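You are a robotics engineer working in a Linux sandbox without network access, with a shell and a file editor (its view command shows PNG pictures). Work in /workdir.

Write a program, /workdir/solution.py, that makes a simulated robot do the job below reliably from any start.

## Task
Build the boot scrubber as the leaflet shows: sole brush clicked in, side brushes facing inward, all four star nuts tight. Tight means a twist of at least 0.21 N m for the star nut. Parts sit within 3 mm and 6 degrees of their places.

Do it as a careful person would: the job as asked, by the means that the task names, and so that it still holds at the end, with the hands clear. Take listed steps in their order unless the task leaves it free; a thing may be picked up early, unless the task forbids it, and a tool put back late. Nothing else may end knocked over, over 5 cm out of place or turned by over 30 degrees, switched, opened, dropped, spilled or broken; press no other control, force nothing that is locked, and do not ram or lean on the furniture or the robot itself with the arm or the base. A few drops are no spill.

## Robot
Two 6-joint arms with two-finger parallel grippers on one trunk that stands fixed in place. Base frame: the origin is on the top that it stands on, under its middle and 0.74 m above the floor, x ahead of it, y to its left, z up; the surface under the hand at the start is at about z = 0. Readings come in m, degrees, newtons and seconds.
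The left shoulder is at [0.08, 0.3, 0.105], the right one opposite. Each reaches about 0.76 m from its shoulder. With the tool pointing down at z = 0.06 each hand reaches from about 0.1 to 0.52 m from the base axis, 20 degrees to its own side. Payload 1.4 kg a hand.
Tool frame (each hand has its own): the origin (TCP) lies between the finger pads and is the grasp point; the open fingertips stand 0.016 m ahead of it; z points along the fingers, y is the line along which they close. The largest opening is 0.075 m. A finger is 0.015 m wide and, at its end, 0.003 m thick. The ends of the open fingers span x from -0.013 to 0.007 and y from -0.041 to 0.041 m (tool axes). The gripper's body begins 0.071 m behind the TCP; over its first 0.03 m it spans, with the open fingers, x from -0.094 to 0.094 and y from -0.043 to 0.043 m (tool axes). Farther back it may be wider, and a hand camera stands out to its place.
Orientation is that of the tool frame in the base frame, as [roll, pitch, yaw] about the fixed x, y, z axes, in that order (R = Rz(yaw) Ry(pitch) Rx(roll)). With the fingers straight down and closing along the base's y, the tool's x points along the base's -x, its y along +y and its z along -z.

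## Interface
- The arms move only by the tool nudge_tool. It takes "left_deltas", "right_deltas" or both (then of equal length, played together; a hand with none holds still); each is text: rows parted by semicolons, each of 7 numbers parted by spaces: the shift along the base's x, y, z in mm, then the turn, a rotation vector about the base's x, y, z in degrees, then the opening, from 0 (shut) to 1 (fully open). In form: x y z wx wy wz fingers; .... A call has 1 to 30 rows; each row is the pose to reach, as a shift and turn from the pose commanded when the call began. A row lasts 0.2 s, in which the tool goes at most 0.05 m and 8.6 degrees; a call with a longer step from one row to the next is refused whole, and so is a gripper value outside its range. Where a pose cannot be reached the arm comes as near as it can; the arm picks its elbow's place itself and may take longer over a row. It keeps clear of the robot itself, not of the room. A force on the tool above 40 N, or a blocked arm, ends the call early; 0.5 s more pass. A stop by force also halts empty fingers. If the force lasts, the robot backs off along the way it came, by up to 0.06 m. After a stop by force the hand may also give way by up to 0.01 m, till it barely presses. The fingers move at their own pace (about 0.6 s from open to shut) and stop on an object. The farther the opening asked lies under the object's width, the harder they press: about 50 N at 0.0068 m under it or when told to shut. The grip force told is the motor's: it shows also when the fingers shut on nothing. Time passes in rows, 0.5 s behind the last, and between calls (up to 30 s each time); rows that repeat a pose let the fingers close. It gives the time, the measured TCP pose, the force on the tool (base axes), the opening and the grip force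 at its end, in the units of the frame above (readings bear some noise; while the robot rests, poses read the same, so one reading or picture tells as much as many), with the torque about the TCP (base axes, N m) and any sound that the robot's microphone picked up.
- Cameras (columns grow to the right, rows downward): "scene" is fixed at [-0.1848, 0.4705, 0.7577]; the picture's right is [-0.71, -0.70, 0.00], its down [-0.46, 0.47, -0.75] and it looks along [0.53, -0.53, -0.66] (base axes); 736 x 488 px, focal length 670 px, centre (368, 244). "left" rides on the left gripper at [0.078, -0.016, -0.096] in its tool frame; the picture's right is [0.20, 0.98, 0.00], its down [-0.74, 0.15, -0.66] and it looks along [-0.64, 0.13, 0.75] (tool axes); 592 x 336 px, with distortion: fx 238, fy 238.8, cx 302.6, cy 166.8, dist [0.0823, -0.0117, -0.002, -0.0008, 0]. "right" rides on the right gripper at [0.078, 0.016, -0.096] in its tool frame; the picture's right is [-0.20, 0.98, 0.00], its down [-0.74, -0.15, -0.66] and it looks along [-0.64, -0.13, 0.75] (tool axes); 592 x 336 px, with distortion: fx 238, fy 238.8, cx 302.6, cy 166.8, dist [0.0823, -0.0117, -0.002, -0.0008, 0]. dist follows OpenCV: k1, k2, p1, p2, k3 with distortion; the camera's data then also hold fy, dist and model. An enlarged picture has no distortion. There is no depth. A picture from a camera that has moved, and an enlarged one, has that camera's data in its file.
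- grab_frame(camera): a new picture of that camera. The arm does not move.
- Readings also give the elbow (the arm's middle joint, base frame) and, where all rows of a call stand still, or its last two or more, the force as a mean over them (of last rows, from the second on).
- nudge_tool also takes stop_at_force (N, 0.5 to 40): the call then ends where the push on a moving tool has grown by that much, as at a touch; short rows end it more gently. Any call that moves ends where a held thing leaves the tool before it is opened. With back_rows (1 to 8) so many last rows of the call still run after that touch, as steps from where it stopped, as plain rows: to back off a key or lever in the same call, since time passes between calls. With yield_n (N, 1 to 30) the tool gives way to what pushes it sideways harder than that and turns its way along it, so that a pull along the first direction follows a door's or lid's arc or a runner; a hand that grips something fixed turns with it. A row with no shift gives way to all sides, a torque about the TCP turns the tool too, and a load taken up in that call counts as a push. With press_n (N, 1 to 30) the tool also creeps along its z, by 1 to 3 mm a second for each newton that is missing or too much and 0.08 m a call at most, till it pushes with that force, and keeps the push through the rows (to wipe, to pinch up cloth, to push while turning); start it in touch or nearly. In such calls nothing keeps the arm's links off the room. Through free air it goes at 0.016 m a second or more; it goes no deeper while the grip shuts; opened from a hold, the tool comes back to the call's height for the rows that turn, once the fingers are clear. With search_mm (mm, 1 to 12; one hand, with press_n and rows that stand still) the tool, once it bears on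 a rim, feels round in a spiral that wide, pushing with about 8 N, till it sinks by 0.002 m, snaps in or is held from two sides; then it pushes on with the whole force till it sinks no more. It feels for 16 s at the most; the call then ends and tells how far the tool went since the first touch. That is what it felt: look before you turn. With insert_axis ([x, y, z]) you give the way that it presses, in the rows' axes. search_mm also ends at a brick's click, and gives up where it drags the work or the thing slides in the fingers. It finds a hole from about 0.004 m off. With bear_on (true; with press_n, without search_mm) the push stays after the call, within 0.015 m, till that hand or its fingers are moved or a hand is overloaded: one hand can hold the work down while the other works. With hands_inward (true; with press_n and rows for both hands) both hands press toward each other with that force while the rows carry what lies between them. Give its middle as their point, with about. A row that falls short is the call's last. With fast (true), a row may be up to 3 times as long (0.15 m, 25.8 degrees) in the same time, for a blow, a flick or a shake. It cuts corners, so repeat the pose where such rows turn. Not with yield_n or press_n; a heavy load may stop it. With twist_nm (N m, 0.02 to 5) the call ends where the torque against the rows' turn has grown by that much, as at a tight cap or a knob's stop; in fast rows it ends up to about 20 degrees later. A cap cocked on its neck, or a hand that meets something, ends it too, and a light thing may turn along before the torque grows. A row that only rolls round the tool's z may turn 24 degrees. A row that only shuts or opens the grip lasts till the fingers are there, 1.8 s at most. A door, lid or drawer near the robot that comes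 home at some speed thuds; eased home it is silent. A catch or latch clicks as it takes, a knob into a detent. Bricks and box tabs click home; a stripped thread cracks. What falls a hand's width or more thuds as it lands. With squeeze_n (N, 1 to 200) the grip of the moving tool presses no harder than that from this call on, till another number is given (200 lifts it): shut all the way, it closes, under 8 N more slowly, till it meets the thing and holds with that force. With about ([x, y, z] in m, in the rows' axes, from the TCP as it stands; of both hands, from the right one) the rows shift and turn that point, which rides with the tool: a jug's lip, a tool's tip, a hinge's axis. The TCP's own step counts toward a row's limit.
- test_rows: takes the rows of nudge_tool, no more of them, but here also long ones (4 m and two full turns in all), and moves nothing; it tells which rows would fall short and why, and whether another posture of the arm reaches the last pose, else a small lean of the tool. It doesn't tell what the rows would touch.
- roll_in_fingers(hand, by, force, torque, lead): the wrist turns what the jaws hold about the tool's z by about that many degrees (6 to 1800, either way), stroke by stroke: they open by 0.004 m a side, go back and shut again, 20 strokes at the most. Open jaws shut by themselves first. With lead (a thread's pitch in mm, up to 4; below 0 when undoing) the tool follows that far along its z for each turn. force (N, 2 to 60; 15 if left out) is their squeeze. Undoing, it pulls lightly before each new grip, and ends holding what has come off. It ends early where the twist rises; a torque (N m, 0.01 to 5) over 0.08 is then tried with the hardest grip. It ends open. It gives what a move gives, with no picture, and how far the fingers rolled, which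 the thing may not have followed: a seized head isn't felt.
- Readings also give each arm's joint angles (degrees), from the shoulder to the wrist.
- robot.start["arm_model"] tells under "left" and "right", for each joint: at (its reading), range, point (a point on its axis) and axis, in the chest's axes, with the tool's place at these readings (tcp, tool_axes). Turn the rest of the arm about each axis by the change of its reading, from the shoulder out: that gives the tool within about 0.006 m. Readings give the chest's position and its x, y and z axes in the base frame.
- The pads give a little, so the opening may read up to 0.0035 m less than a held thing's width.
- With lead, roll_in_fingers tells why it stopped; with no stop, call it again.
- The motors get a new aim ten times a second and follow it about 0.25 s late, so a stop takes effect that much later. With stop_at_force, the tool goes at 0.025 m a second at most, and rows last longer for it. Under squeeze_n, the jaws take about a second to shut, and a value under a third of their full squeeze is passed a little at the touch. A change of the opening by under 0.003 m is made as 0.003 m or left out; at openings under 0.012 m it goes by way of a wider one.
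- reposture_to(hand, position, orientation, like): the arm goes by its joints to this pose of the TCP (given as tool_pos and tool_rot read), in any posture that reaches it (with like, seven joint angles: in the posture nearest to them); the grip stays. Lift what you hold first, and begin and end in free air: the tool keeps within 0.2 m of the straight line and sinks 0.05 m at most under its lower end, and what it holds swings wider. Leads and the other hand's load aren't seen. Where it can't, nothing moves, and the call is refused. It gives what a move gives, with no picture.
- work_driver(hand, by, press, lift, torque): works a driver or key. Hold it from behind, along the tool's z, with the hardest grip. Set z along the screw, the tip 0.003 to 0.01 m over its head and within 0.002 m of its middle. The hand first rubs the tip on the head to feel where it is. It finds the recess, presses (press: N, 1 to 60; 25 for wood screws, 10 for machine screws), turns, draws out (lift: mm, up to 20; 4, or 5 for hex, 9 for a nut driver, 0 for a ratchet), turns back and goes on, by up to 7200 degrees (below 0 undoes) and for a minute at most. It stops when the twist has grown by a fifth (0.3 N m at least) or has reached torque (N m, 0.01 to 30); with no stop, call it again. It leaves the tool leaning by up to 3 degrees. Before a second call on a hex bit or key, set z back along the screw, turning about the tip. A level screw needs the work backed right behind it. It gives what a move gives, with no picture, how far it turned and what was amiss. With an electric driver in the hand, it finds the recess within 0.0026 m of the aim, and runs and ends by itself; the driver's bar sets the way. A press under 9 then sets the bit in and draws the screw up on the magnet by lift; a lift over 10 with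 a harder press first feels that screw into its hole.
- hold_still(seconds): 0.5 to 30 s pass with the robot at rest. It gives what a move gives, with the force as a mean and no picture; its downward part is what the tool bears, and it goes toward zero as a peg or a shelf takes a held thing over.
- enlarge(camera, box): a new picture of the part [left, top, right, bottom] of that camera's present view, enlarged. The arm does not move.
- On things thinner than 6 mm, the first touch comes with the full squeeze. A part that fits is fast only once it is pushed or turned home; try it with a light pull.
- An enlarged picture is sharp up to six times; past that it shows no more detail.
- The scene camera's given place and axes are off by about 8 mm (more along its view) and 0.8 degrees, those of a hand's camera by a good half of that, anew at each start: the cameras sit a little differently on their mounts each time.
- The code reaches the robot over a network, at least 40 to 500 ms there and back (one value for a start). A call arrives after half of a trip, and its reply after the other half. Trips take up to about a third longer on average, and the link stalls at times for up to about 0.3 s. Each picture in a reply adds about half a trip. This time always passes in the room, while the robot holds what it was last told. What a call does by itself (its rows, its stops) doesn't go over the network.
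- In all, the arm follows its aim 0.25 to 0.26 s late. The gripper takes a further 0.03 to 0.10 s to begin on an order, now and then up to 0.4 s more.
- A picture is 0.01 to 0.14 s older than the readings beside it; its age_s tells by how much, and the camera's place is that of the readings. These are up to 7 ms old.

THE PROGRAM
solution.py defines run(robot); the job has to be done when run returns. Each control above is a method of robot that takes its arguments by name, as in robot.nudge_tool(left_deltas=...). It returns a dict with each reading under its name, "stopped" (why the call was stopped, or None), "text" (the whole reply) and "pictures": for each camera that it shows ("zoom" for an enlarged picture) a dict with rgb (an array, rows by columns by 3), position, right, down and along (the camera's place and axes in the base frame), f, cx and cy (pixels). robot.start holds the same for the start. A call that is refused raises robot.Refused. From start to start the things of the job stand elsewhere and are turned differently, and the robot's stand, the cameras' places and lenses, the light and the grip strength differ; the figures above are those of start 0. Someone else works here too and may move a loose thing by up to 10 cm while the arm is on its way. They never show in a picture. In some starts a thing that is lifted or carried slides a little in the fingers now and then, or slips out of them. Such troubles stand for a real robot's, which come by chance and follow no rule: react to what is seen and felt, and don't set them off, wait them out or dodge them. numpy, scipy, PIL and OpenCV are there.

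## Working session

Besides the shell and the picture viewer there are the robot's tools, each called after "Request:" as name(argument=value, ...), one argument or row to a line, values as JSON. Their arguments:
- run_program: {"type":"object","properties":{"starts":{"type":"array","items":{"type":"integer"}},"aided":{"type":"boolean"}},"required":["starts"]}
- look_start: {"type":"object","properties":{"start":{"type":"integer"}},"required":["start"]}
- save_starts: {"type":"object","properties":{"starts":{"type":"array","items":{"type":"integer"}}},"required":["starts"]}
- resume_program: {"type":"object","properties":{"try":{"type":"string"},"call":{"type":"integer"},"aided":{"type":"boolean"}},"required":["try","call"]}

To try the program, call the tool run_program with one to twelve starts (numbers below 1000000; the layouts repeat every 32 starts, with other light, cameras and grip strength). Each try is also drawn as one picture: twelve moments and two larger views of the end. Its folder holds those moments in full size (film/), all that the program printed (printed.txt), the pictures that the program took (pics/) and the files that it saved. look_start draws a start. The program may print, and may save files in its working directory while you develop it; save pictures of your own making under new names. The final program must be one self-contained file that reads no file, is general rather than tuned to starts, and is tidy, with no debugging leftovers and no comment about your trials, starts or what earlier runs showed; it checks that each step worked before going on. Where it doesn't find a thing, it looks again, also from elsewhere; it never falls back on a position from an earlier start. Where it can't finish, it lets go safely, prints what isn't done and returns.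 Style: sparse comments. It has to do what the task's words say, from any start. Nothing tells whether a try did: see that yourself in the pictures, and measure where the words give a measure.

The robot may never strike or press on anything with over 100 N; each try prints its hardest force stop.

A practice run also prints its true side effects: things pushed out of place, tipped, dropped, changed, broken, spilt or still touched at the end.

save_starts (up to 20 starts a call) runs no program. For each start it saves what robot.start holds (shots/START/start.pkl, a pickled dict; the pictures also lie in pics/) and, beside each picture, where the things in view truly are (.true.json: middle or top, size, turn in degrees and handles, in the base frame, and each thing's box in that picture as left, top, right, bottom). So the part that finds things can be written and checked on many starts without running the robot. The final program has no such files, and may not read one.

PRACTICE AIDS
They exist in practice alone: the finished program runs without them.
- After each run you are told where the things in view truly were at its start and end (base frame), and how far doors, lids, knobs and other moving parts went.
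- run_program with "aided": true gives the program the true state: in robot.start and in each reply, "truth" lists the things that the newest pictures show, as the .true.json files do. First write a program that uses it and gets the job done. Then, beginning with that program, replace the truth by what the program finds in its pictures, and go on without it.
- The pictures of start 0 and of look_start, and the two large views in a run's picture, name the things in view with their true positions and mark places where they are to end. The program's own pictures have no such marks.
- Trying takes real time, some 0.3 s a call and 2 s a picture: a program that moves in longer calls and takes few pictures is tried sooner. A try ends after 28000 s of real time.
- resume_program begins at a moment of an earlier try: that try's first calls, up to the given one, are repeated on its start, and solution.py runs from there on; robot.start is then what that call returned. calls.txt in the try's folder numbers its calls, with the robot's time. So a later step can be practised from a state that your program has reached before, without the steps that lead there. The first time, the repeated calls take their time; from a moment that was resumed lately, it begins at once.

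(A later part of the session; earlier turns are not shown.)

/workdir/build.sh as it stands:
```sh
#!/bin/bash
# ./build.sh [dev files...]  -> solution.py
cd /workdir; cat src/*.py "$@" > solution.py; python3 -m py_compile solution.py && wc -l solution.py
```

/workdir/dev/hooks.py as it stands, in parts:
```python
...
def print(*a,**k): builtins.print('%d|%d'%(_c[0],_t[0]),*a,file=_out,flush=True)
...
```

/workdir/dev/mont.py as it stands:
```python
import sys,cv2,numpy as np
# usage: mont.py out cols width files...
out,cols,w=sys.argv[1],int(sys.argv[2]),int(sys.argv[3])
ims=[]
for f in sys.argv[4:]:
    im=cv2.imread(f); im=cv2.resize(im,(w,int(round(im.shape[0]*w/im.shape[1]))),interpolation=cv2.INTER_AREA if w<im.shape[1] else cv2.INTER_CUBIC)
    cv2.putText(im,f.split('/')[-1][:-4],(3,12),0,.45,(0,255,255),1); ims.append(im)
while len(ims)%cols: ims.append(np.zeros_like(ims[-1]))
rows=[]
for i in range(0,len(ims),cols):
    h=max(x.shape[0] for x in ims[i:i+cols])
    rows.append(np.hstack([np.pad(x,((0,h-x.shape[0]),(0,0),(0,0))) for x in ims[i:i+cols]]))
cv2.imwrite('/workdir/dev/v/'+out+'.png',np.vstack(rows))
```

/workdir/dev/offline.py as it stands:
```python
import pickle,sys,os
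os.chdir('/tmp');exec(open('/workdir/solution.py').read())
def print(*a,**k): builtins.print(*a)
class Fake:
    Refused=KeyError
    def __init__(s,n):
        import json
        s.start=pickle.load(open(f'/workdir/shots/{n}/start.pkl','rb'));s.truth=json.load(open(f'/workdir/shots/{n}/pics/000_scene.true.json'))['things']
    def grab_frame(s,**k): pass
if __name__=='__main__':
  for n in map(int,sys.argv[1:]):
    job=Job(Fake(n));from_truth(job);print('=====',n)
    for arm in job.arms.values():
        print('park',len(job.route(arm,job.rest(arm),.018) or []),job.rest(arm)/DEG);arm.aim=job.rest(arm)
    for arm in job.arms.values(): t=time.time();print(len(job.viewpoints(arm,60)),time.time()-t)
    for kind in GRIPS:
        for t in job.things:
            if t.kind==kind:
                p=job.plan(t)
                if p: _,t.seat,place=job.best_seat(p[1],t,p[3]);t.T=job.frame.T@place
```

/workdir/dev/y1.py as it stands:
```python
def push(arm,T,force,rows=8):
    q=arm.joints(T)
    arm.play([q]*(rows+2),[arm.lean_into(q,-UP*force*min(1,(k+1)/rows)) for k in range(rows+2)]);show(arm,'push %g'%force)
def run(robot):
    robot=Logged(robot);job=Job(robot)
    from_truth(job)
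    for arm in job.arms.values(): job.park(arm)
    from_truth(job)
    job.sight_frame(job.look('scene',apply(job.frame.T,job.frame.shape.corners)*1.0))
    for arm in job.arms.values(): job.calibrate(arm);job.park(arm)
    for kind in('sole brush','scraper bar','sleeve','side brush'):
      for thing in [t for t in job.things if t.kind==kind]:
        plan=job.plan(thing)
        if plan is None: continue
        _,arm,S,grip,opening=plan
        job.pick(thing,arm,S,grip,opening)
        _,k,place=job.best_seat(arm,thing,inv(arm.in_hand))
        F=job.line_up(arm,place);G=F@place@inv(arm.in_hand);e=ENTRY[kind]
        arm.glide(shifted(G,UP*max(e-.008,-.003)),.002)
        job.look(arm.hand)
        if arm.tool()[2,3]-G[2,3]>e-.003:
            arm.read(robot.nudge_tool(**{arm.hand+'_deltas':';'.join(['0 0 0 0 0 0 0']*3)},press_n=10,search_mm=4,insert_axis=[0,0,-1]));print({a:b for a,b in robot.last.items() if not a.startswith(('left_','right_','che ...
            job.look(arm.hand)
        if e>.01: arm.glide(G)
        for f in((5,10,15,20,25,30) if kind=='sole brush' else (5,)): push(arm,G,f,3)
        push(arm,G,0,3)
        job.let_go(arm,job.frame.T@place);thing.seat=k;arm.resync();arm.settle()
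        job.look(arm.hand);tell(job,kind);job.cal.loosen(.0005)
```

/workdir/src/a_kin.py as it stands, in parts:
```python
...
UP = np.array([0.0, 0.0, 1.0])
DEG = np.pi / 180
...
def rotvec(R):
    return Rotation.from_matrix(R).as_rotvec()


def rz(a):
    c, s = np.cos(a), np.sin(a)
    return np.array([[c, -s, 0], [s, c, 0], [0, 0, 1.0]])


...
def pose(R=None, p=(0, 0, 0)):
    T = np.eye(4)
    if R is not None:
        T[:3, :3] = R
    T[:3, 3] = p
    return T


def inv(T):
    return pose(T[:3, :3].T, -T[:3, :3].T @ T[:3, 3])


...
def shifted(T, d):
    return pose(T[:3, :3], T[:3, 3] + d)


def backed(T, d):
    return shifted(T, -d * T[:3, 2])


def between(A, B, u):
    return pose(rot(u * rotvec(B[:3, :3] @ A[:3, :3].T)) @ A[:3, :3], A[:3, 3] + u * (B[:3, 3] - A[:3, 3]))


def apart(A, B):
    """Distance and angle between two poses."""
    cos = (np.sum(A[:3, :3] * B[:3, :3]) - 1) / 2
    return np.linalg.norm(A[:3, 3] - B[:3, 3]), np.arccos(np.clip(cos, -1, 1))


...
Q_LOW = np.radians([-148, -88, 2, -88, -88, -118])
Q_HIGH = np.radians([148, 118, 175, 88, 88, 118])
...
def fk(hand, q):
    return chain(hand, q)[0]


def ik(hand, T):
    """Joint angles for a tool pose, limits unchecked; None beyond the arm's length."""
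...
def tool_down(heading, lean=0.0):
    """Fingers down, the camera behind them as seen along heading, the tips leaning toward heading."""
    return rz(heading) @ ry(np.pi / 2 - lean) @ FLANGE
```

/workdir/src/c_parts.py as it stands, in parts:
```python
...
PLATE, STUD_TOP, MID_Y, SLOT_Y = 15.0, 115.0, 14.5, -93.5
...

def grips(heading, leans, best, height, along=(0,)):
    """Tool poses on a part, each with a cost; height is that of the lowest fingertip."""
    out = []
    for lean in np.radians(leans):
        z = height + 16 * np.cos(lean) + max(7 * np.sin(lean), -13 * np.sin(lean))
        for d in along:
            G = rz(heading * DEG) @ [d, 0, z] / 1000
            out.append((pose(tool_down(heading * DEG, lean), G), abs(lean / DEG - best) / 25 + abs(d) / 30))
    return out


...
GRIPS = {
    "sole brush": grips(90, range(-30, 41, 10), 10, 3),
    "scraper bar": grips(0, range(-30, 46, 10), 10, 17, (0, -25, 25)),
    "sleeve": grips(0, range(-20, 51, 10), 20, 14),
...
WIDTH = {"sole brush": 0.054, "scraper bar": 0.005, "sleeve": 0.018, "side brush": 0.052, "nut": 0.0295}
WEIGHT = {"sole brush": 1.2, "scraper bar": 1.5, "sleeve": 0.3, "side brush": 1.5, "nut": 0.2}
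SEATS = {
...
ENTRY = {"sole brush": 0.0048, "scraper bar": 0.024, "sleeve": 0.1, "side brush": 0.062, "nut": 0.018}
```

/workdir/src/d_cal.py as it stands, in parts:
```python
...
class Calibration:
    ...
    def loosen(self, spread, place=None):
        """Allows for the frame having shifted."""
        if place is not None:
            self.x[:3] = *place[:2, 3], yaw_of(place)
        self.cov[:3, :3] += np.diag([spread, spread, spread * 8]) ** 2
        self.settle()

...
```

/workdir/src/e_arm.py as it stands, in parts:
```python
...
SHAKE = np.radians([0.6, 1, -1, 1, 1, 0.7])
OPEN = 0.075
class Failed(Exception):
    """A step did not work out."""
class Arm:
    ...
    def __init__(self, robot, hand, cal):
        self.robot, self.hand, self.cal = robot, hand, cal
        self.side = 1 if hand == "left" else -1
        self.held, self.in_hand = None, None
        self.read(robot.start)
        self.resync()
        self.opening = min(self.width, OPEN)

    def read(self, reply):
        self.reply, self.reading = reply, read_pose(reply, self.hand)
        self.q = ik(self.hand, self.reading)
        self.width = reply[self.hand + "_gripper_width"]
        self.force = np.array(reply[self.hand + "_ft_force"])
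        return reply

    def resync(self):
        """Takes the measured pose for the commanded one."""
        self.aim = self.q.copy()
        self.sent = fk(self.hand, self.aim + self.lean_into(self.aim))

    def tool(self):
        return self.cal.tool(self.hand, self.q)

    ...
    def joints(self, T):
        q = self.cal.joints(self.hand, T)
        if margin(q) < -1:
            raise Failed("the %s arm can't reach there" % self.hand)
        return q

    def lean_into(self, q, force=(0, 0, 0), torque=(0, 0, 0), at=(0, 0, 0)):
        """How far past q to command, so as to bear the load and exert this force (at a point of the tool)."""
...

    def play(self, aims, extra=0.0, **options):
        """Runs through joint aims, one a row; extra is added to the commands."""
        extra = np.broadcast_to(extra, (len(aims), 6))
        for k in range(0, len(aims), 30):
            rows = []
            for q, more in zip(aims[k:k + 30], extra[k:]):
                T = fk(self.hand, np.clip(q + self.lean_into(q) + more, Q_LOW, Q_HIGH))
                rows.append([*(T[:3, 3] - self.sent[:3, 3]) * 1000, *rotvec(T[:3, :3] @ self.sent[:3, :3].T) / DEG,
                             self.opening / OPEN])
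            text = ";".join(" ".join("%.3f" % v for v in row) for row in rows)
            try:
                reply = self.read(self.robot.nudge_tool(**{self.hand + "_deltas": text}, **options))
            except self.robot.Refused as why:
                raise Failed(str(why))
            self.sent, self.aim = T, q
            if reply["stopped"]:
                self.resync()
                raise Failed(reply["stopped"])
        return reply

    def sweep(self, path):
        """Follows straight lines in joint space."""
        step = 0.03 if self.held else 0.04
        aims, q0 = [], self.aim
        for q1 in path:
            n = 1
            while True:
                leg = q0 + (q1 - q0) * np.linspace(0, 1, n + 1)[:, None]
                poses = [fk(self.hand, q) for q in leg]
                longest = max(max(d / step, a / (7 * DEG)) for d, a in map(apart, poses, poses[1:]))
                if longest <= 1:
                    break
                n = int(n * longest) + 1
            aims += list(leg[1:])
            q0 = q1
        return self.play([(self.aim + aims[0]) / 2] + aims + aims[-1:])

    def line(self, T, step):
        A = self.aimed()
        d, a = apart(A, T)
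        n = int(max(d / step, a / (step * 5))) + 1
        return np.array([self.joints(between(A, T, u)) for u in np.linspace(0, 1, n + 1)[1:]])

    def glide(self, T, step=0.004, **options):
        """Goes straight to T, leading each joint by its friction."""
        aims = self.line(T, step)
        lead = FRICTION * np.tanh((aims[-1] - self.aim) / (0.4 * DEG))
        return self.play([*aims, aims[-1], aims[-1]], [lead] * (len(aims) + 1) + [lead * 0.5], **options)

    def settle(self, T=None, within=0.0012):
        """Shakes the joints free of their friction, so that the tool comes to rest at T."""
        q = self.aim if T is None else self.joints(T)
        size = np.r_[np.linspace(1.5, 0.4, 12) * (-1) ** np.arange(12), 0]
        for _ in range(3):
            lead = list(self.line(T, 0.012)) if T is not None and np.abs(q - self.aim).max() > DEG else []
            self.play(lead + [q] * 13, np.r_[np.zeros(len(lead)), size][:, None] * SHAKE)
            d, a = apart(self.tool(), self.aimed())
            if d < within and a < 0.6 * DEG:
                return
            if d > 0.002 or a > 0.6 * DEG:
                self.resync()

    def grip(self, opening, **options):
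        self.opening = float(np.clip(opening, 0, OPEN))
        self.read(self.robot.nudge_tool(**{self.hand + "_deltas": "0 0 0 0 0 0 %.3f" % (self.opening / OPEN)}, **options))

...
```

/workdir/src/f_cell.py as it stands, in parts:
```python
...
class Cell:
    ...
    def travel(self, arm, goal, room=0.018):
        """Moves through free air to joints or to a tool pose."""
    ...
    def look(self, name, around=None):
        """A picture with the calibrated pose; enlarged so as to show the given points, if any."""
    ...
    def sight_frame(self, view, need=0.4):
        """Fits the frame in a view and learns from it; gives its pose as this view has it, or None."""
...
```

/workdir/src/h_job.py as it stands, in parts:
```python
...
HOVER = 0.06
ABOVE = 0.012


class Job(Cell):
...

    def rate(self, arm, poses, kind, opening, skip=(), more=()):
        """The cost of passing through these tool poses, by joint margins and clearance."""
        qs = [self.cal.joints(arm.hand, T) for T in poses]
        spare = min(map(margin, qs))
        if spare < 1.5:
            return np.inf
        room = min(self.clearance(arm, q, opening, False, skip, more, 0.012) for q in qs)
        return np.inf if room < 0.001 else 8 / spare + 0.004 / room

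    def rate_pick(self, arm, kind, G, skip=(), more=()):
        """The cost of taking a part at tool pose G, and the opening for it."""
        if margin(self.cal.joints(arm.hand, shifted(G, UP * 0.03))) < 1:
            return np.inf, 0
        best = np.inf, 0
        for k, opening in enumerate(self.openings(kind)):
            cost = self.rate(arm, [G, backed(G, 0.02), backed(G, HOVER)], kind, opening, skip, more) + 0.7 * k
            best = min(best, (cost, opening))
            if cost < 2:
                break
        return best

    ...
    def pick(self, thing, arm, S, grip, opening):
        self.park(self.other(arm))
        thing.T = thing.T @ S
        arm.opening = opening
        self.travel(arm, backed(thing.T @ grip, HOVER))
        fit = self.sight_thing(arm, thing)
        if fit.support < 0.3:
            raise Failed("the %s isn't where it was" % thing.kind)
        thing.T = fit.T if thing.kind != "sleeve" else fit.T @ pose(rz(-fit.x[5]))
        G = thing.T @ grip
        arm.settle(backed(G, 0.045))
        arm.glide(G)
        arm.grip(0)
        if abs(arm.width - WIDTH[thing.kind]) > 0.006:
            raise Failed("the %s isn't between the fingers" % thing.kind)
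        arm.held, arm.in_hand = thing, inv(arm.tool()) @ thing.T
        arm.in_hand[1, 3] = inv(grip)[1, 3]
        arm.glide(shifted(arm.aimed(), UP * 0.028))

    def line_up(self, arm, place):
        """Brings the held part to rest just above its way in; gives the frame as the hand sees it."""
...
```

```bash
cd /workdir; cut -c1-230 runs/013_start2/out.txt; tail -n 32 runs/013_start10/out.txt | cut -c1-330; ls runs/013_start2/o
```

```text
5|7  frame scene sup 0.09 874 x [ 5.76  0.92 -1.52  0.06 -0.01 -0.27] sd [0.74 0.51 6.95] REJECTED
8|15  frame left sup 0.73 612 x [  2.89 -11.75   2.31  -1.43  -1.66   0.05] sd [0.29 0.33 0.44] 
10|22  frame left sup 0.71 594 x [-0.46  1.65  0.4  -0.4   0.33 -0.15] sd [0.26 0.36 0.48] 
12|25  frame left sup 0.76 641 x [-0.97  3.55 -1.66  0.44  0.45  0.03] sd [0.27 0.23 0.45] 
14|29  frame left sup 0.75 694 x [-3.84  3.3  -0.51  0.34  0.44 -0.07] sd [0.14 0.29 0.29] 
16|33  frame left sup 0.56 675 x [ 1.16 -2.51  1.15 -0.23 -0.26  0.02] sd [0.29 0.27 0.4 ] 
18|36  frame left sup 0.54 686 x [ 0.3   0.5  -0.02 -0.03  0.03  0.01] sd [0.4  0.22 0.43] 
20|38  frame left sup 0.52 592 x [-0.1  -0.3   0.09 -0.06  0.01  0.02] sd [0.33 0.27 0.44] 
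20|38 cal left [ 0.01 -0.04  0.09  1.69 -0.45 -0.55  0.36  0.05 -0.28 -1.29 -1.13 -1.47 -0.38 -0.17 -0.05  1.86  2.  ] frame [210.63  89.96   4.29] cpu 1.2
24|53  frame right sup 0.80 580 x [ 20.54 -10.94  -9.98  -2.31  -0.45   2.24] sd [0.25 0.18 0.48] 
26|59  frame right sup 0.55 745 x [-6.39  5.02 -0.62 -0.   -0.09  0.22] sd [0.29 0.39 0.66] 
28|62  frame right sup 0.49 643 x [-2.64  0.6  -1.36 -0.01  0.03  0.01] sd [0.3  0.55 0.57] 
30|64  frame right sup 0.57 491 x [-1.04  1.35  0.39  0.1  -0.02  0.05] sd [0.45 0.3  0.56] 
32|67  frame right sup 0.50 767 x [-0.22 -0.62 -0.51 -0.06 -0.01 -0.01] sd [0.28 0.36 0.41] 
34|70  frame right sup 0.56 526 x [ 2.15  0.52  0.8  -0.02 -0.11 -0.15] sd [0.26 0.4  0.48] 
36|74  frame right sup 0.71 815 x [-1.9  -0.03 -1.05 -0.11  0.12  0.11] sd [0.25 0.47 0.42] 
36|74 cal right [-0.02 -0.03 -0.26 -1.61  0.52  2.57 -6.79 -2.26 -1.23  0.02 -0.26 -8.24 -0.06  0.04  0.06  1.31  1.69] frame [218.45  93.08   4.68] cpu 1.2
37|80 plan sole brush [252. 313.  23.] (np.float64(2.9), 'left', 'lean 10', 0.075) cpu 0.0
39|83  thing sole brush sup 0.37 49 x [-3.31 -0.    0.06 -0.   -0.    0.3 ] sd [0.49 8.   1.23]
40|87   settle left at [243.28 314.29  64.16] err [-0.43 -0.43 -0.19] dq [ 0.12 -0.19  0.17 -0.06 -0.29  0.12] F [0.  0.3 0.3] M [0.02, -0.02, 0.0] w 75.0
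41|90   glide left at [251.48 316.15  19.66] err [ 0.12 -0.09 -0.37] dq [ 0.14  0.08  0.03 -0.1  -0.19  0.03] F [-0.1 -0.7 -0.3] M [0.03, 0.0, 0.01] w 75.0
42|92   grip left at [251.67 316.46  19.65] err [ 0.32  0.21 -0.37] dq [ 0.13  0.15 -0.02 -0.11 -0.1   0.03] F [-1.5 -0.7  1.5] M [-0.08, -0.02, -0.02] w 53.6
43|95   glide left at [250.45 316.16  46.5 ] err [-0.9  -0.08 -1.52] dq [ 0.16 -0.09  0.42 -0.31 -0.22  0.16] F [ 0.8  0.1 -2.3] M [-0.02, -0.03, -0.04] w 53.6
45|104   settle left at [217.25 107.    50.7 ] err [-0.06 -0.2  -0.69] dq [-0.01  0.08  0.08 -0.14 -0.08  0.16] F [ 1.  -1.4 -0.8] M [0.01, 0.02, -0.02] w 53.6
46|104  frame left sup 0.44 114 x [-1.45  1.43 -0.49  0.07  0.14 -0.03] sd [0.31 0.64 0.34] 
46|104  held sup 0.50 11 x [ 0.93 -0.02  0.05 -0.04 -0.04  0.32] sd [0.56 2.04 1.41 1.2  0.57 0.48]
47|107   settle left at [217.28 107.12  50.18] err [-0.24 -0.45 -0.9 ] dq [ 0.02  0.11  0.1  -0.18 -0.24  0.25] F [ 0.  -1.4 -1.7] M [0.0, -0.03, 0.04] w 53.6
48|107  frame left sup 0.44 107 x [-0.72  0.39 -0.47  0.05  0.14 -0.02] sd [0.31 0.6  0.33] 
48|107  held sup 0.48 11 x [ 0.07 -0.07  0.23 -0.2   0.    0.02] sd [0.55 2.04 1.41 1.2  0.57 0.48]
51|118   settle left at [217.1  108.42  50.19] err [-0.49  0.74 -0.66] dq [ 0.12  0.02  0.13  0.04 -0.17  0.06] F [-0.2  0.6 -1.5] M [0.0, -0.06, -0.03] w 53.6
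52|118  frame left sup 0.47 107 x [-0.42  0.12 -0.38  0.02  0.11  0.01] sd [0.28 0.46 0.3 ] 
52|118  held sup 0.48 11 x [ 0.   -0.04  0.13 -0.11  0.   -0.  ] sd [0.55 2.04 1.41 1.2  0.57 0.48]
55|128   settle left at [216.85 107.66  49.62] err [-0.9   0.01 -1.15] dq [-0.03  0.05  0.22 -0.16 -0.2   0.03] F [-0.5  0.8 -1.7] M [0.01, -0.01, -0.01] w 53.6
56|128  frame left sup 0.51 104 x [-0.61  0.36 -0.33  0.03  0.1  -0.02] sd [0.27 0.41 0.29] 
56|128  held sup 0.48 11 x [ 0.   -0.03  0.08 -0.09  0.   -0.  ] sd [0.55 2.04 1.41 1.2  0.57 0.48]
57|132   glide left at [217.34 106.96  40.04] err [-0.22 -0.85  9.14] dq [ 0.06 -0.71 -1.54  2.11 -0.27 -0.22] F [0.1 1.2 7.3] M [0.04, 0.23, 0.01] w 53.6
59|149 {'stopped': None, 'time_s': 149.4, "left joints allow a turn about the tool's z of": [80.0, -160.0], 'the left tool went since the first touch': [-0.0005, -0.0006, -0.001], 'pictures': {}}
59|149   search left at [217.22 107.19  38.81] err [-0.33 -0.61  7.91] dq [ 1.18 -3.18  1.09 -0.71 -1.91 -0.18] F [-2.8 -1.9  8. ] M [0.07, -0.23, -0.09] w 53.6
61|151   push 5 left at [217.12 107.39  38.91] err [-0.44 -0.41  5.01] dq [ 1.19 -2.99  1.61 -1.39 -1.96  0.03] F [-1.  -1.8  6.4] M [0.06, 0.04, -0.04] w 53.6
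62|153   push 10 left at [216.82 107.49  38.42] err [-0.74 -0.32  4.52] dq [ 1.21 -2.96  1.7  -1.46 -2.04  0.05] F [-3.2 -1.8 11.1] M [0.01, -0.27, -0.1] w 53.6
63|154   push 15 left at [216.52 107.49  38.04] err [-1.04 -0.31  4.15] dq [ 1.17 -2.85  1.68 -1.42 -2.07  0.03] F [-2.6 -2.2 16.8] M [0.13, -0.4, -0.03] w 53.6
64|156   push 20 left at [216.12 107.49  37.58] err [-1.44 -0.31  3.68] dq [ 1.17 -2.69  1.64 -1.34 -2.18  0.06] F [-4.7 -2.  19.9] M [0.11, -0.51, -0.06] w 53.6
65|158   push 25 left at [213.92 109.58  33.83] err [-3.64  1.78 -0.07] dq [ 1.08 -2.26  2.13 -1.4  -2.22  0.09] F [-4.6 -0.6 22.9] M [-0.06, -0.55, -0.06] w 53.6
66|159   push 30 left at [213.22 109.98  33.67] err [-4.34  2.18 -0.23] dq [ 1.08 -2.24  2.14 -1.25 -2.33  0.11] F [-3.6 -2.  27.8] M [0.05, -0.35, -0.11] w 53.6
25|53  frame right sup 0.78 727 x [-0.92  4.12  2.06 -0.16  0.41  0.04] sd [0.21 0.4  0.44] 
27|56  frame right sup 0.67 725 x [ 0.39  0.27 -0.   -0.03 -0.1  -0.05] sd [0.23 0.23 0.44] 
29|59  frame right sup 0.70 846 x [-1.11  1.04  1.14  0.15  0.11 -0.07] sd [0.25 0.33 0.4 ] 
31|63  frame right sup 0.72 484 x [-0.19  0.93  0.51  0.1   0.07 -0.05] sd [0.41 0.24 0.4 ] 
33|66  frame right sup 0.59 590 x [-0.58  0.93  0.6   0.11  0.16 -0.02] sd [0.35 0.25 0.37] 
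35|68  frame right sup 0.60 576 x [ 0.42  0.01 -0.35 -0.02 -0.02 -0.01] sd [0.21 0.3  0.36] 
35|68 cal right [ 0.04 -0.15 -0.35 -2.04  0.04  1.8  -9.49  4.44 -3.81 -1.86 -0.54 -1.92 -0.21 -0.09  0.09  0.97  1.5 ] frame [322.14  54.01 -89.92] cpu 1.2
37|76 plan sole brush [274. 248.  23.] (np.float64(2.9), 'left', 'lean 10', 0.075) cpu 0.0
39|79  thing sole brush sup 0.67 49 x [-2.46 -0.34  0.17 -0.01  0.   -0.78] sd [0.26 4.19 1.22]
40|83   settle left at [265.72 251.36  64.08] err [-0.33  0.23 -0.37] dq [ 0.13 -0.02  0.1  -0.03 -0.12  0.08] F [ 0.3 -0.2 -0.5] M [0.0, -0.02, 0.0] w 75.0
41|86   glide left at [273.54 250.59  19.93] err [-0.29  0.11 -0.21] dq [ 0.03  0.43 -0.29  0.34  0.02 -0.14] F [ 0.3 -1.1  1. ] M [0.03, 0.05, 0.04] w 75.0
42|88   grip left at [273.66 250.31  19.91] err [-0.17 -0.17 -0.23] dq [-0.06  0.37 -0.24  0.25  0.04 -0.12] F [ 1.5 -0.3  2. ] M [0.04, 0.1, 0.02] w 53.6
43|90   glide left at [273.16 250.2   46.27] err [-0.67 -0.28 -1.86] dq [-0.02  0.03  0.41 -0.39 -0.08 -0.16] F [ 1.4 -0.3 -1.1] M [-0.02, -0.01, 0.0] w 53.6
47|104   settle left at [337.68  53.7   52.37] err [ 1.2  -0.32  0.83] dq [ 0.2   0.05 -0.26  0.05 -0.24  0.03] F [-0.4  0.3 -2.4] M [0.0, 0.0, -0.02] w 53.6
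48|104  frame left sup 0.85 106 x [ 0.48  0.42  0.23  0.02 -0.07  0.02] sd [0.23 0.21 0.2 ] 
48|104  held sup 0.52 11 x [-0.59 -0.06  0.26 -0.19  0.03 -0.17] sd [0.54 2.05 1.43 1.24 0.57 0.49]
51|114   settle left at [336.52  52.35  52.55] err [-0.12 -0.91  1.17] dq [ 0.01 -0.01 -0.24  0.18 -0.27 -0.05] F [ 1.  -1.  -0.9] M [-0.02, 0.03, 0.01] w 53.6
52|114  frame left sup 0.85 105 x [ 0.71 -0.23  0.21  0.01 -0.08 -0.05] sd [0.22 0.21 0.19] 
52|114  held sup 0.52 11 x [-0.09  0.04 -0.07  0.11  0.    0.  ] sd [0.54 2.04 1.42 1.24 0.57 0.49]
54|121   settle left at [336.17  52.83  50.74] err [-0.27  0.06 -0.74] dq [ 0.07 -0.02  0.21 -0.19 -0.18 -0.06] F [-1.3  0.6 -1.4] M [-0.04, 0.01, 0.03] w 53.6
55|121  frame left sup 0.85 104 x [ 0.13 -0.16 -0.06 -0.01 -0.02  0.  ] sd [0.21 0.21 0.19] 
55|121  held sup 0.52 11 x [-0.03  0.01  0.03  0.03  0.    0.02] sd [0.54 2.04 1.42 1.24 0.57 0.49]
56|124   glide left at [336.08  52.12  37.42] err [-0.46 -0.97  5.95] dq [-0.11 -0.41 -0.83  1.08 -0.13  0.11] F [ 1.3 -0.8  4. ] M [0.08, 0.04, 0.03] w 53.6
58|142 {'stopped': None, 'time_s': 142.0, "left joints allow a turn about the tool's z of": [170.0, -70.0], 'the left tool went since the first touch': [0.0003, -0.0002, -0.0003], 'pictures': {}}
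58|142   search left at [336.79  52.35  36.05] err [ 0.25 -0.74  4.59] dq [ 0.26 -0.27 -0.68  0.76 -0.73  0.24] F [-2.7  0.7  8.7] M [0.13, -0.1, 0.0] w 53.6
60|143   push 5 left at [336.7   52.55  35.79] err [ 0.17 -0.53  1.32] dq [ 0.24 -0.04 -0.23  0.14 -0.7   0.42] F [-1.7 -0.2  8.1] M [0.13, -0.02, 0.0] w 53.6
61|145   push 10 left at [336.8   52.86  34.86] err [ 0.26 -0.23  0.39] dq [ 0.26  0.18 -0.32  0.22 -0.65  0.51] F [-2.3  2.  12.3] M [0.11, -0.13, 0.07] w 53.6
62|147    ! heard snap
62|147   push 15 left at [336.23  52.91  33.2 ] err [-0.3  -0.18 -1.27] dq [ 0.05  0.5  -0.39  0.35 -0.28  0.37] F [-2.6  1.  17.3] M [0.08, -0.23, 0.13] w 53.6
63|148   push 20 left at [336.59  53.88  32.38] err [ 0.05  0.79 -2.09] dq [ 0.23  0.41 -0.06  0.03 -0.37  0.46] F [-1.7 -0.5 21.5] M [0.4, -0.05, 0.17] w 53.6
64|150   push 25 left at [335.49  54.51  30.7 ] err [-1.05  1.42 -3.77] dq [ 0.17  0.56  0.12  0.05 -0.29  0.35] F [-0.8 -0.8 25.9] M [0.18, 0.02, 0.04] w 53.6
65|152   push 30 left at [333.44  54.28  25.94] err [-3.1   1.19 -8.53] dq [-0.1   1.27  0.26 -0.02 -0.24  0.29] F [-0.5  1.3 29.4] M [-0.14, 0.01, 0.02] w 53.6
005_frame.jpg
008_frame.jpg
010_frame.jpg
012_frame.jpg
014_frame.jpg
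016_frame.jpg
018_frame.jpg
020_frame.jpg
024_frame.jpg
026_frame.jpg
028_frame.jpg
030_frame.jpg
032_frame.jpg
034_frame.jpg
036_frame.jpg
039_solebrush.jpg
046_frame.jpg
046_held.jpg
048_frame.jpg
048_held.jpg
052_frame.jpg
052_held.jpg
056_frame.jpg
056_held.jpg
```

```bash
cd /workdir; d=runs/013_start2/o; python3 dev/mont.py b 3 640 $d/005_frame.jpg $d/039_solebrush.jpg $d/046_frame.jpg $d/046_held.jpg $d/034_frame.jpg runs/013_start10/o/048_frame.jpg
```

```text
(no output)
```

View /workdir/dev/v/b.png

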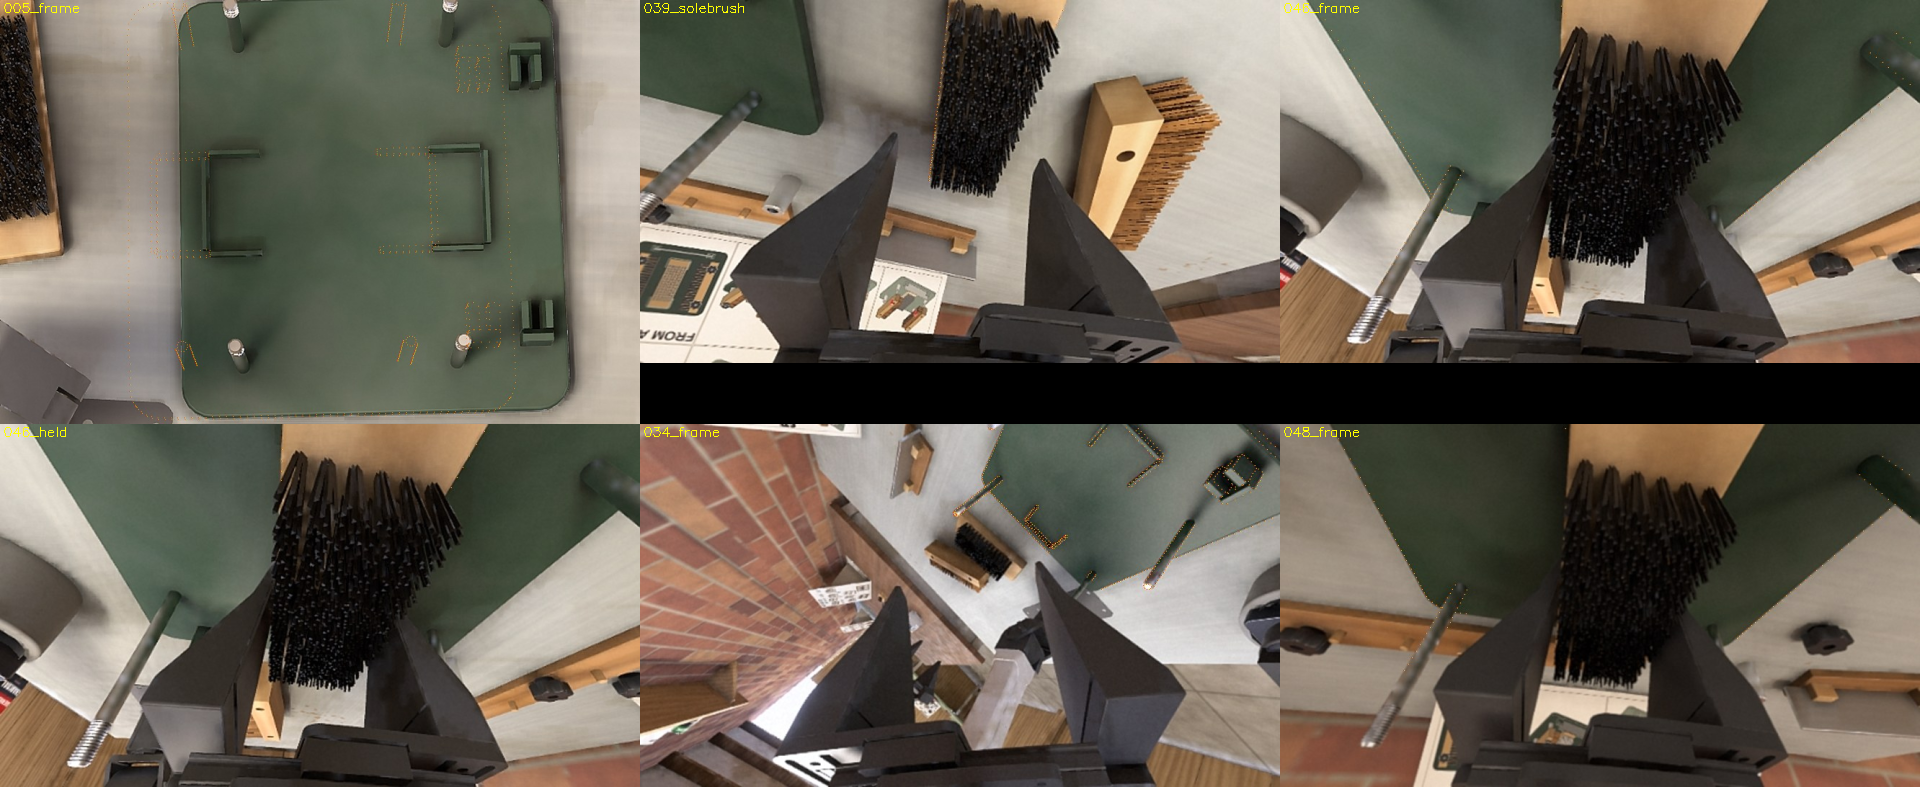

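```bash
cd /workdir
python3 - <<'E'
import re
def sub(f,a,b,n=1):
    s=open(f).read();assert a in s,(f,a);open(f,'w').write(s.replace(a,b) if n==0 else s.replace(a,b,n))
f='src/c_parts.py'
sub(f,'def grips(heading, leans, best, height, along=(0,)):','def grips(heading, leans, best, height, along=0):')
sub(f,'''        for d in along:
            G = rz(heading * DEG) @ [d, 0, z] / 1000
            out.append((pose(tool_down(heading * DEG, lean), G), abs(lean / DEG - best) / 25 + abs(d) / 30))
''','''        at = rz(heading * DEG) @ [-along, 0, z] / 1000
        out.append((pose(tool_down(heading * DEG, lean), at), abs(lean / DEG - best) / 25))
''')
sub(f,'grips(90, range(-30, 41, 10), 10, 3)','grips(90, range(-20, 41, 10), 10, 3, 21)')
sub(f,'10, 17, (0, -25, 25))','10, 17, 21)')
sub(f,'"sole brush": 1.2','"sole brush": 1.7')
f='src/e_arm.py'
s=open(f).read()
a=s.index('    def play(');b=s.index('    def sweep(')
s=s[:a]+'''    def play(self, aims, extra=0.0, **options):
        """Runs through joint aims, one a row; extra is added to the commands."""
        poses = [self.sent]
        for q, more in zip(aims, np.broadcast_to(extra, (len(aims), 6))):
            A, B = poses[-1], fk(self.hand, np.clip(q + self.lean_into(q) + more, Q_LOW, Q_HIGH))
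            d, a = apart(A, B)
            n = int(max(d / 0.048, a / (8.3 * DEG))) + 1
            poses += [between(A, B, (k + 1) / n) for k in range(n)]
        for k in range(1, len(poses), 30):
            R, p = self.sent[:3, :3], self.sent[:3, 3]
            text = ";".join(" ".join("%.3f" % v for v in [*(T[:3, 3] - p) * 1000, *rotvec(T[:3, :3] @ R.T) / DEG, self.opening / OPEN])
                            for T in poses[k:k + 30])
            try:
                reply = self.read(self.robot.nudge_tool(**{self.hand + "_deltas": text}, **options))
            except self.robot.Refused as why:
                self.resync()
                raise Failed(str(why))
            self.sent = poses[k:k + 30][-1]
            self.heard += [reply["heard"]] if "heard" in reply else []
            if reply["stopped"]:
                self.resync()
                raise Failed(reply["stopped"])
        self.aim = np.array(aims[-1])

'''+s[b:]
s=s.replace('self.held, self.in_hand = None, None','self.held, self.in_hand, self.heard = None, None, []')
s=s.replace('return self.play(','self.play(')
a=s.index('    def settle(');b=s.index('    def grip(')
s=s[:a]+'''    def settle(self, T, within=0.0012):
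        """Shakes the joints free of their friction, so that the tool comes to rest at T."""
        q = self.joints(T)
        size = np.r_[np.linspace(1.5, 0.4, 12) * (-1) ** np.arange(12), 0]
        for _ in range(3):
            lead = list(self.line(T, 0.012)) if np.abs(q - self.aim).max() > DEG else []
            self.play(lead + [q] * 13, np.r_[np.zeros(len(lead)), size][:, None] * SHAKE)
            d, a = apart(self.tool(), T)
            if np.linalg.norm((self.tool() - T)[:3, 3] * [1, 1, 0.5]) < within and a < 0.5 * DEG:
                return
            trust = 1 if d > 0.003 else 0.5
            self.sent = fk(self.hand, ik(self.hand, self.sent) + trust * (self.q - q))

'''+s[b:]
open(f,'w').write(s)
f='src/h_job.py'
sub(f,'[G, backed(G, 0.02), backed(G, HOVER)]','[G, backed(G, 0.02), backed(G, 0.045), self.hover(kind, G)]')
sub(f,'    def rate(self','''    def hover(self, kind, G):
        return G @ pose(None, [0 if kind in SMALL else 0.025, 0, -HOVER])

    def rate(self''')
sub(f,'self.travel(arm, backed(thing.T @ grip, HOVER))','self.travel(arm, self.hover(thing.kind, thing.T @ grip))')
sub(f,'ABOVE = 0.012','ABOVE = 0.012\nSMALL = ("sleeve", "nut")')
f='dev/y1.py'
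sub(f,"    job.sight_frame(job.look('scene',","    job.sight_frame(job.look('scene'));job.sight_frame(job.look('scene',")
s=open(f).read()
a=s.index("        F=job.line_up(");b=s.index("        if e>.01")
s=s[:a]+'''        for attempt in range(5):
            F=job.line_up(arm,place);G=F@place@inv(arm.in_hand);e=ENTRY[kind]
            arm.glide(shifted(G,UP*max(e-.008,-.002)),.002)
            job.look(arm.hand);depth=e-(arm.tool()[2,3]-G[2,3]);print('ENTER',kind,attempt,'depth %.1f'%(depth*1000))
            if depth>(.001 if e<.01 else .004): break
            arm.glide(shifted(G,UP*(e+ABOVE)))
'''+s[b:]
s=s.replace("for f in((5,10,15,20,25,30) if kind=='sole brush' else (5,)): push(arm,G,f,3)","""for f in((5,10,14,18,22,26) if kind=='sole brush' else (5,)):
            push(arm,G,f,3)
            if arm.heard: break
        arm.heard=[]""").replace("arm.resync();arm.settle()","")
s=s.replace("job.cal.loosen(.0005)","job.cal.loosen(.0005)").replace("thing.seat=k;","thing.seat=k")
s=s.replace("force*min(1,(k+1)/rows))","(force-4*max(0,1-(k+1)/rows)*(force>0)))")
open(f,'w').write(s)
E
./build.sh dev/hooks.py dev/y1.py
```

```text
1261 solution.py
```

Request:
run_program(
  starts=[2,10,1],
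  aided=true,
)

```text
start 2: the program crashed; ended at 137 s after 65 calls; force stops 0; side effects: none; picture: runs/014_start2/film.png
truly, at the start (base frame, m): scrubber frame middle [0.218, 0.091, 0.058], turned 4.0 degrees; side brush middle [0.273, 0.45, 0.022], turned 124.0 degrees; side brush middle [0.198, -0.17, 0.022], turned -168.0 degrees; scraper bar middle [0.466, 0.326, 0.031], turned -92.0 degrees; spacer sleeve middle [0.357, -0.097, 0.019], turned -156.0 degrees; spacer sleeve middle [0.427, 0.177, 0.019], turned -84.0 degrees; spacer sleeve middle [0.38, -0.014, 0.019], turned -60.0 degrees; spacer sleeve middle [0.521, -0.22, 0.028], turned -109.0 degrees; sole brush middle [0.252, 0.313, 0.023], turned -79.0 degrees; star nut middle [0.478, 0.0, 0.018], turned -38.0 degrees; star nut middle [0.463, -0.295, 0.009], turned 3.0 degrees; star nut middle [0.558, 0.023, 0.009], turned 36.0 degrees; star nut middle [0.408, -0.259, 0.009], turned 2.0 degrees; slotted stand middle [0.466, 0.326, 0.013], turned -92.0 degrees; long peg board middle [0.5, -0.04, 0.01], turned -90.0 degrees; leaflet middle [0.701, 0.198, 0.133], turned -90.0 degrees
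truly, at the end (base frame, m): scrubber frame middle [0.218, 0.091, 0.058], turned 4.0 degrees; side brush middle [0.273, 0.45, 0.022], turned 124.0 degrees; side brush middle [0.198, -0.17, 0.022], turned -168.0 degrees; scraper bar middle [0.466, 0.326, 0.031], turned -92.0 degrees; spacer sleeve middle [0.357, -0.097, 0.019], turned -156.0 degrees; spacer sleeve middle [0.427, 0.177, 0.019], turned -84.0 degrees; spacer sleeve middle [0.38, -0.014, 0.019], turned -60.0 degrees; spacer sleeve middle [0.521, -0.22, 0.028], turned -109.0 degrees; sole brush middle [0.241, 0.164, 0.048], turned -84.0 degrees; star nut middle [0.478, 0.0, 0.018], turned -38.0 degrees; star nut middle [0.463, -0.295, 0.009], turned 3.0 degrees; star nut middle [0.558, 0.023, 0.009], turned 36.0 degrees; star nut middle [0.408, -0.259, 0.009], turned 2.0 degrees; slotted stand middle [0.466, 0.326, 0.013], turned -92.0 degrees; long peg board middle [0.5, -0.04, 0.01], turned -90.0 degrees; leaflet middle [0.701, 0.198, 0.133], turned -90.0 degrees
Traceback (most recent call last):
  File "solution.py", line 1246, in run
    job.pick(thing,arm,S,grip,opening)
    ~~~~~~~~^^^^^^^^^^^^^^^^^^^^^^^^^^
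  File "solution.py", line 1127, in pick
    self.travel(arm, self.hover(thing.kind, thing.T @ grip))
    ~~~~~~~~~~~^^^^^^^^^^^^^^^^^^^^^^^^^^^^^^^^^^^^^^^^^^^^^
  File "solution.py", line 938, in travel
    arm.sweep(path)
    ~~~~~~~~~^^^^^^
  File "solution.py", line 794, in sweep
    self.play([(self.aim + aims[0]) / 2] + aims + aims[-1:])
    ~~~~~~~~~^^^^^^^^^^^^^^^^^^^^^^^^^^^^^^^^^^^^^^^^^^^^^^^
  File "solution.py", line 776, in play
    raise Failed(reply["stopped"])
<run_path>.Failed: stopped in row 19 (left hand): the held thing left the tool; the commanded pose is now the measured one

start 10: the program crashed; ended at 140 s after 69 calls; force stops 0; side effects: none; picture: runs/014_start10/film.png
truly, at the start (base frame, m): scrubber frame middle [0.322, 0.05, 0.058], turned -90.0 degrees; side brush middle [0.211, 0.436, 0.022], turned -173.0 degrees; side brush middle [0.289, -0.2, 0.022], turned -90.0 degrees; scraper bar middle [0.479, 0.365, 0.031], turned -77.0 degrees; spacer sleeve middle [0.154, -0.025, 0.019], turned -145.0 degrees; spacer sleeve middle [0.334, -0.134, 0.019], turned 8.0 degrees; spacer sleeve middle [0.478, 0.231, 0.019], turned 173.0 degrees; spacer sleeve middle [0.467, 0.145, 0.019], turned 57.0 degrees; sole brush middle [0.274, 0.248, 0.023], turned -94.0 degrees; star nut middle [0.399, 0.247, 0.009], turned -158.0 degrees; star nut middle [0.563, -0.314, 0.009], turned 163.0 degrees; star nut middle [0.504, -0.191, 0.018], turned -90.0 degrees; star nut middle [0.44, -0.349, 0.009], turned 56.0 degrees; slotted stand middle [0.479, 0.365, 0.013], turned -77.0 degrees; long peg board middle [0.5, -0.09, 0.01], turned -90.0 degrees; leaflet middle [0.686, 0.101, 0.133], turned -89.0 degrees
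truly, at the end (base frame, m): scrubber frame middle [0.323, 0.05, 0.058], turned -90.0 degrees; side brush middle [0.211, 0.436, 0.022], turned -173.0 degrees; side brush middle [0.289, -0.2, 0.022], turned -90.0 degrees; scraper bar middle [0.479, 0.365, 0.031], turned -77.0 degrees; spacer sleeve middle [0.154, -0.025, 0.019], turned -145.0 degrees; spacer sleeve middle [0.334, -0.134, 0.019], turned 8.0 degrees; spacer sleeve middle [0.478, 0.231, 0.019], turned 173.0 degrees; spacer sleeve middle [0.467, 0.145, 0.019], turned 57.0 degrees; sole brush middle [0.394, 0.185, 0.079], turned 12.0 degrees; star nut middle [0.395, 0.288, 0.012], turned 175.0 degrees; star nut middle [0.563, -0.314, 0.009], turned 163.0 degrees; star nut middle [0.504, -0.191, 0.018], turned -90.0 degrees; slotted stand middle [0.479, 0.365, 0.013], turned -77.0 degrees; leaflet middle [0.686, 0.101, 0.133], turned -89.0 degrees; long peg board middle [0.5, -0.09, 0.01], turned -90.0 degrees
Traceback (most recent call last):
  File "solution.py", line 1246, in run
    job.pick(thing,arm,S,grip,opening)
    ~~~~~~~~^^^^^^^^^^^^^^^^^^^^^^^^^^
  File "solution.py", line 1127, in pick
    self.travel(arm, self.hover(thing.kind, thing.T @ grip))
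    ~~~~~~~~~~~^^^^^^^^^^^^^^^^^^^^^^^^^^^^^^^^^^^^^^^^^^^^^
  File "solution.py", line 938, in travel
    arm.sweep(path)
    ~~~~~~~~~^^^^^^
  File "solution.py", line 794, in sweep
    self.play([(self.aim + aims[0]) / 2] + aims + aims[-1:])
    ~~~~~~~~~^^^^^^^^^^^^^^^^^^^^^^^^^^^^^^^^^^^^^^^^^^^^^^^
  File "solution.py", line 776, in play
    raise Failed(reply["stopped"])
<run_path>.Failed: stopped in row 14 (left hand): the held thing left the tool; the commanded pose is now the measured one

start 1: the program crashed; ended at 243 s after 119 calls; force stops 0; side effects: none; picture: runs/014_start1/film.png
truly, at the start (base frame, m): scrubber frame middle [0.306, -0.008, 0.058], turned -179.0 degrees; side brush middle [0.32, 0.395, 0.022], turned 160.0 degrees; side brush middle [0.23, -0.283, 0.022], turned 62.0 degrees; scraper bar middle [0.495, 0.293, 0.031], turned -84.0 degrees; spacer sleeve middle [0.332, -0.168, 0.019], turned 93.0 degrees; spacer sleeve middle [0.509, -0.26, 0.028], turned -171.0 degrees; spacer sleeve middle [0.432, 0.167, 0.019], turned -88.0 degrees; spacer sleeve middle [0.13, -0.078, 0.019], turned -117.0 degrees; sole brush middle [0.226, 0.192, 0.023], turned -87.0 degrees; star nut middle [0.479, 0.149, 0.009], turned -30.0 degrees; star nut middle [0.414, -0.356, 0.009], turned -177.0 degrees; star nut middle [0.614, -0.264, 0.009], turned 161.0 degrees; star nut middle [0.554, -0.208, 0.009], turned -2.0 degrees; slotted stand middle [0.495, 0.293, 0.013], turned -84.0 degrees; long peg board middle [0.5, -0.14, 0.01], turned -90.0 degrees; leaflet middle [0.684, 0.0, 0.133], turned -90.0 degrees
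truly, at the end (base frame, m): scrubber frame middle [0.306, -0.008, 0.058], turned -179.0 degrees; side brush middle [0.32, 0.395, 0.022], turned 160.0 degrees; side brush middle [0.23, -0.283, 0.022], turned 62.0 degrees; scraper bar middle [0.495, 0.293, 0.031], turned -84.0 degrees; spacer sleeve middle [0.332, -0.168, 0.019], turned 93.0 degrees; spacer sleeve middle [0.509, -0.26, 0.028], turned -171.0 degrees; spacer sleeve middle [0.432, 0.167, 0.019], turned -88.0 degrees; spacer sleeve middle [0.13, -0.078, 0.019], turned -117.0 degrees; sole brush middle [0.306, -0.022, 0.04], turned -179.0 degrees; star nut middle [0.479, 0.149, 0.009], turned -30.0 degrees; star nut middle [0.414, -0.356, 0.009], turned -177.0 degrees; star nut middle [0.614, -0.264, 0.009], turned 161.0 degrees; star nut middle [0.554, -0.208, 0.009], turned -2.0 degrees; long peg board middle [0.5, -0.14, 0.01], turned -90.0 degrees; leaflet middle [0.684, 0.0, 0.133], turned -90.0 degrees; slotted stand middle [0.495, 0.293, 0.013], turned -84.0 degrees
Traceback (most recent call last):
  File "solution.py", line 1246, in run
    job.pick(thing,arm,S,grip,opening)
    ~~~~~~~~^^^^^^^^^^^^^^^^^^^^^^^^^^
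  File "solution.py", line 1127, in pick
    self.travel(arm, self.hover(thing.kind, thing.T @ grip))
    ~~~~~~~~~~~^^^^^^^^^^^^^^^^^^^^^^^^^^^^^^^^^^^^^^^^^^^^^
  File "solution.py", line 938, in travel
    arm.sweep(path)
    ~~~~~~~~~^^^^^^
  File "solution.py", line 794, in sweep
    self.play([(self.aim + aims[0]) / 2] + aims + aims[-1:])
    ~~~~~~~~~^^^^^^^^^^^^^^^^^^^^^^^^^^^^^^^^^^^^^^^^^^^^^^^
  File "solution.py", line 776, in play
    raise Failed(reply["stopped"])
<run_path>.Failed: stopped in row 5 (left hand): the held thing left the tool; the commanded pose is now the measured one
```

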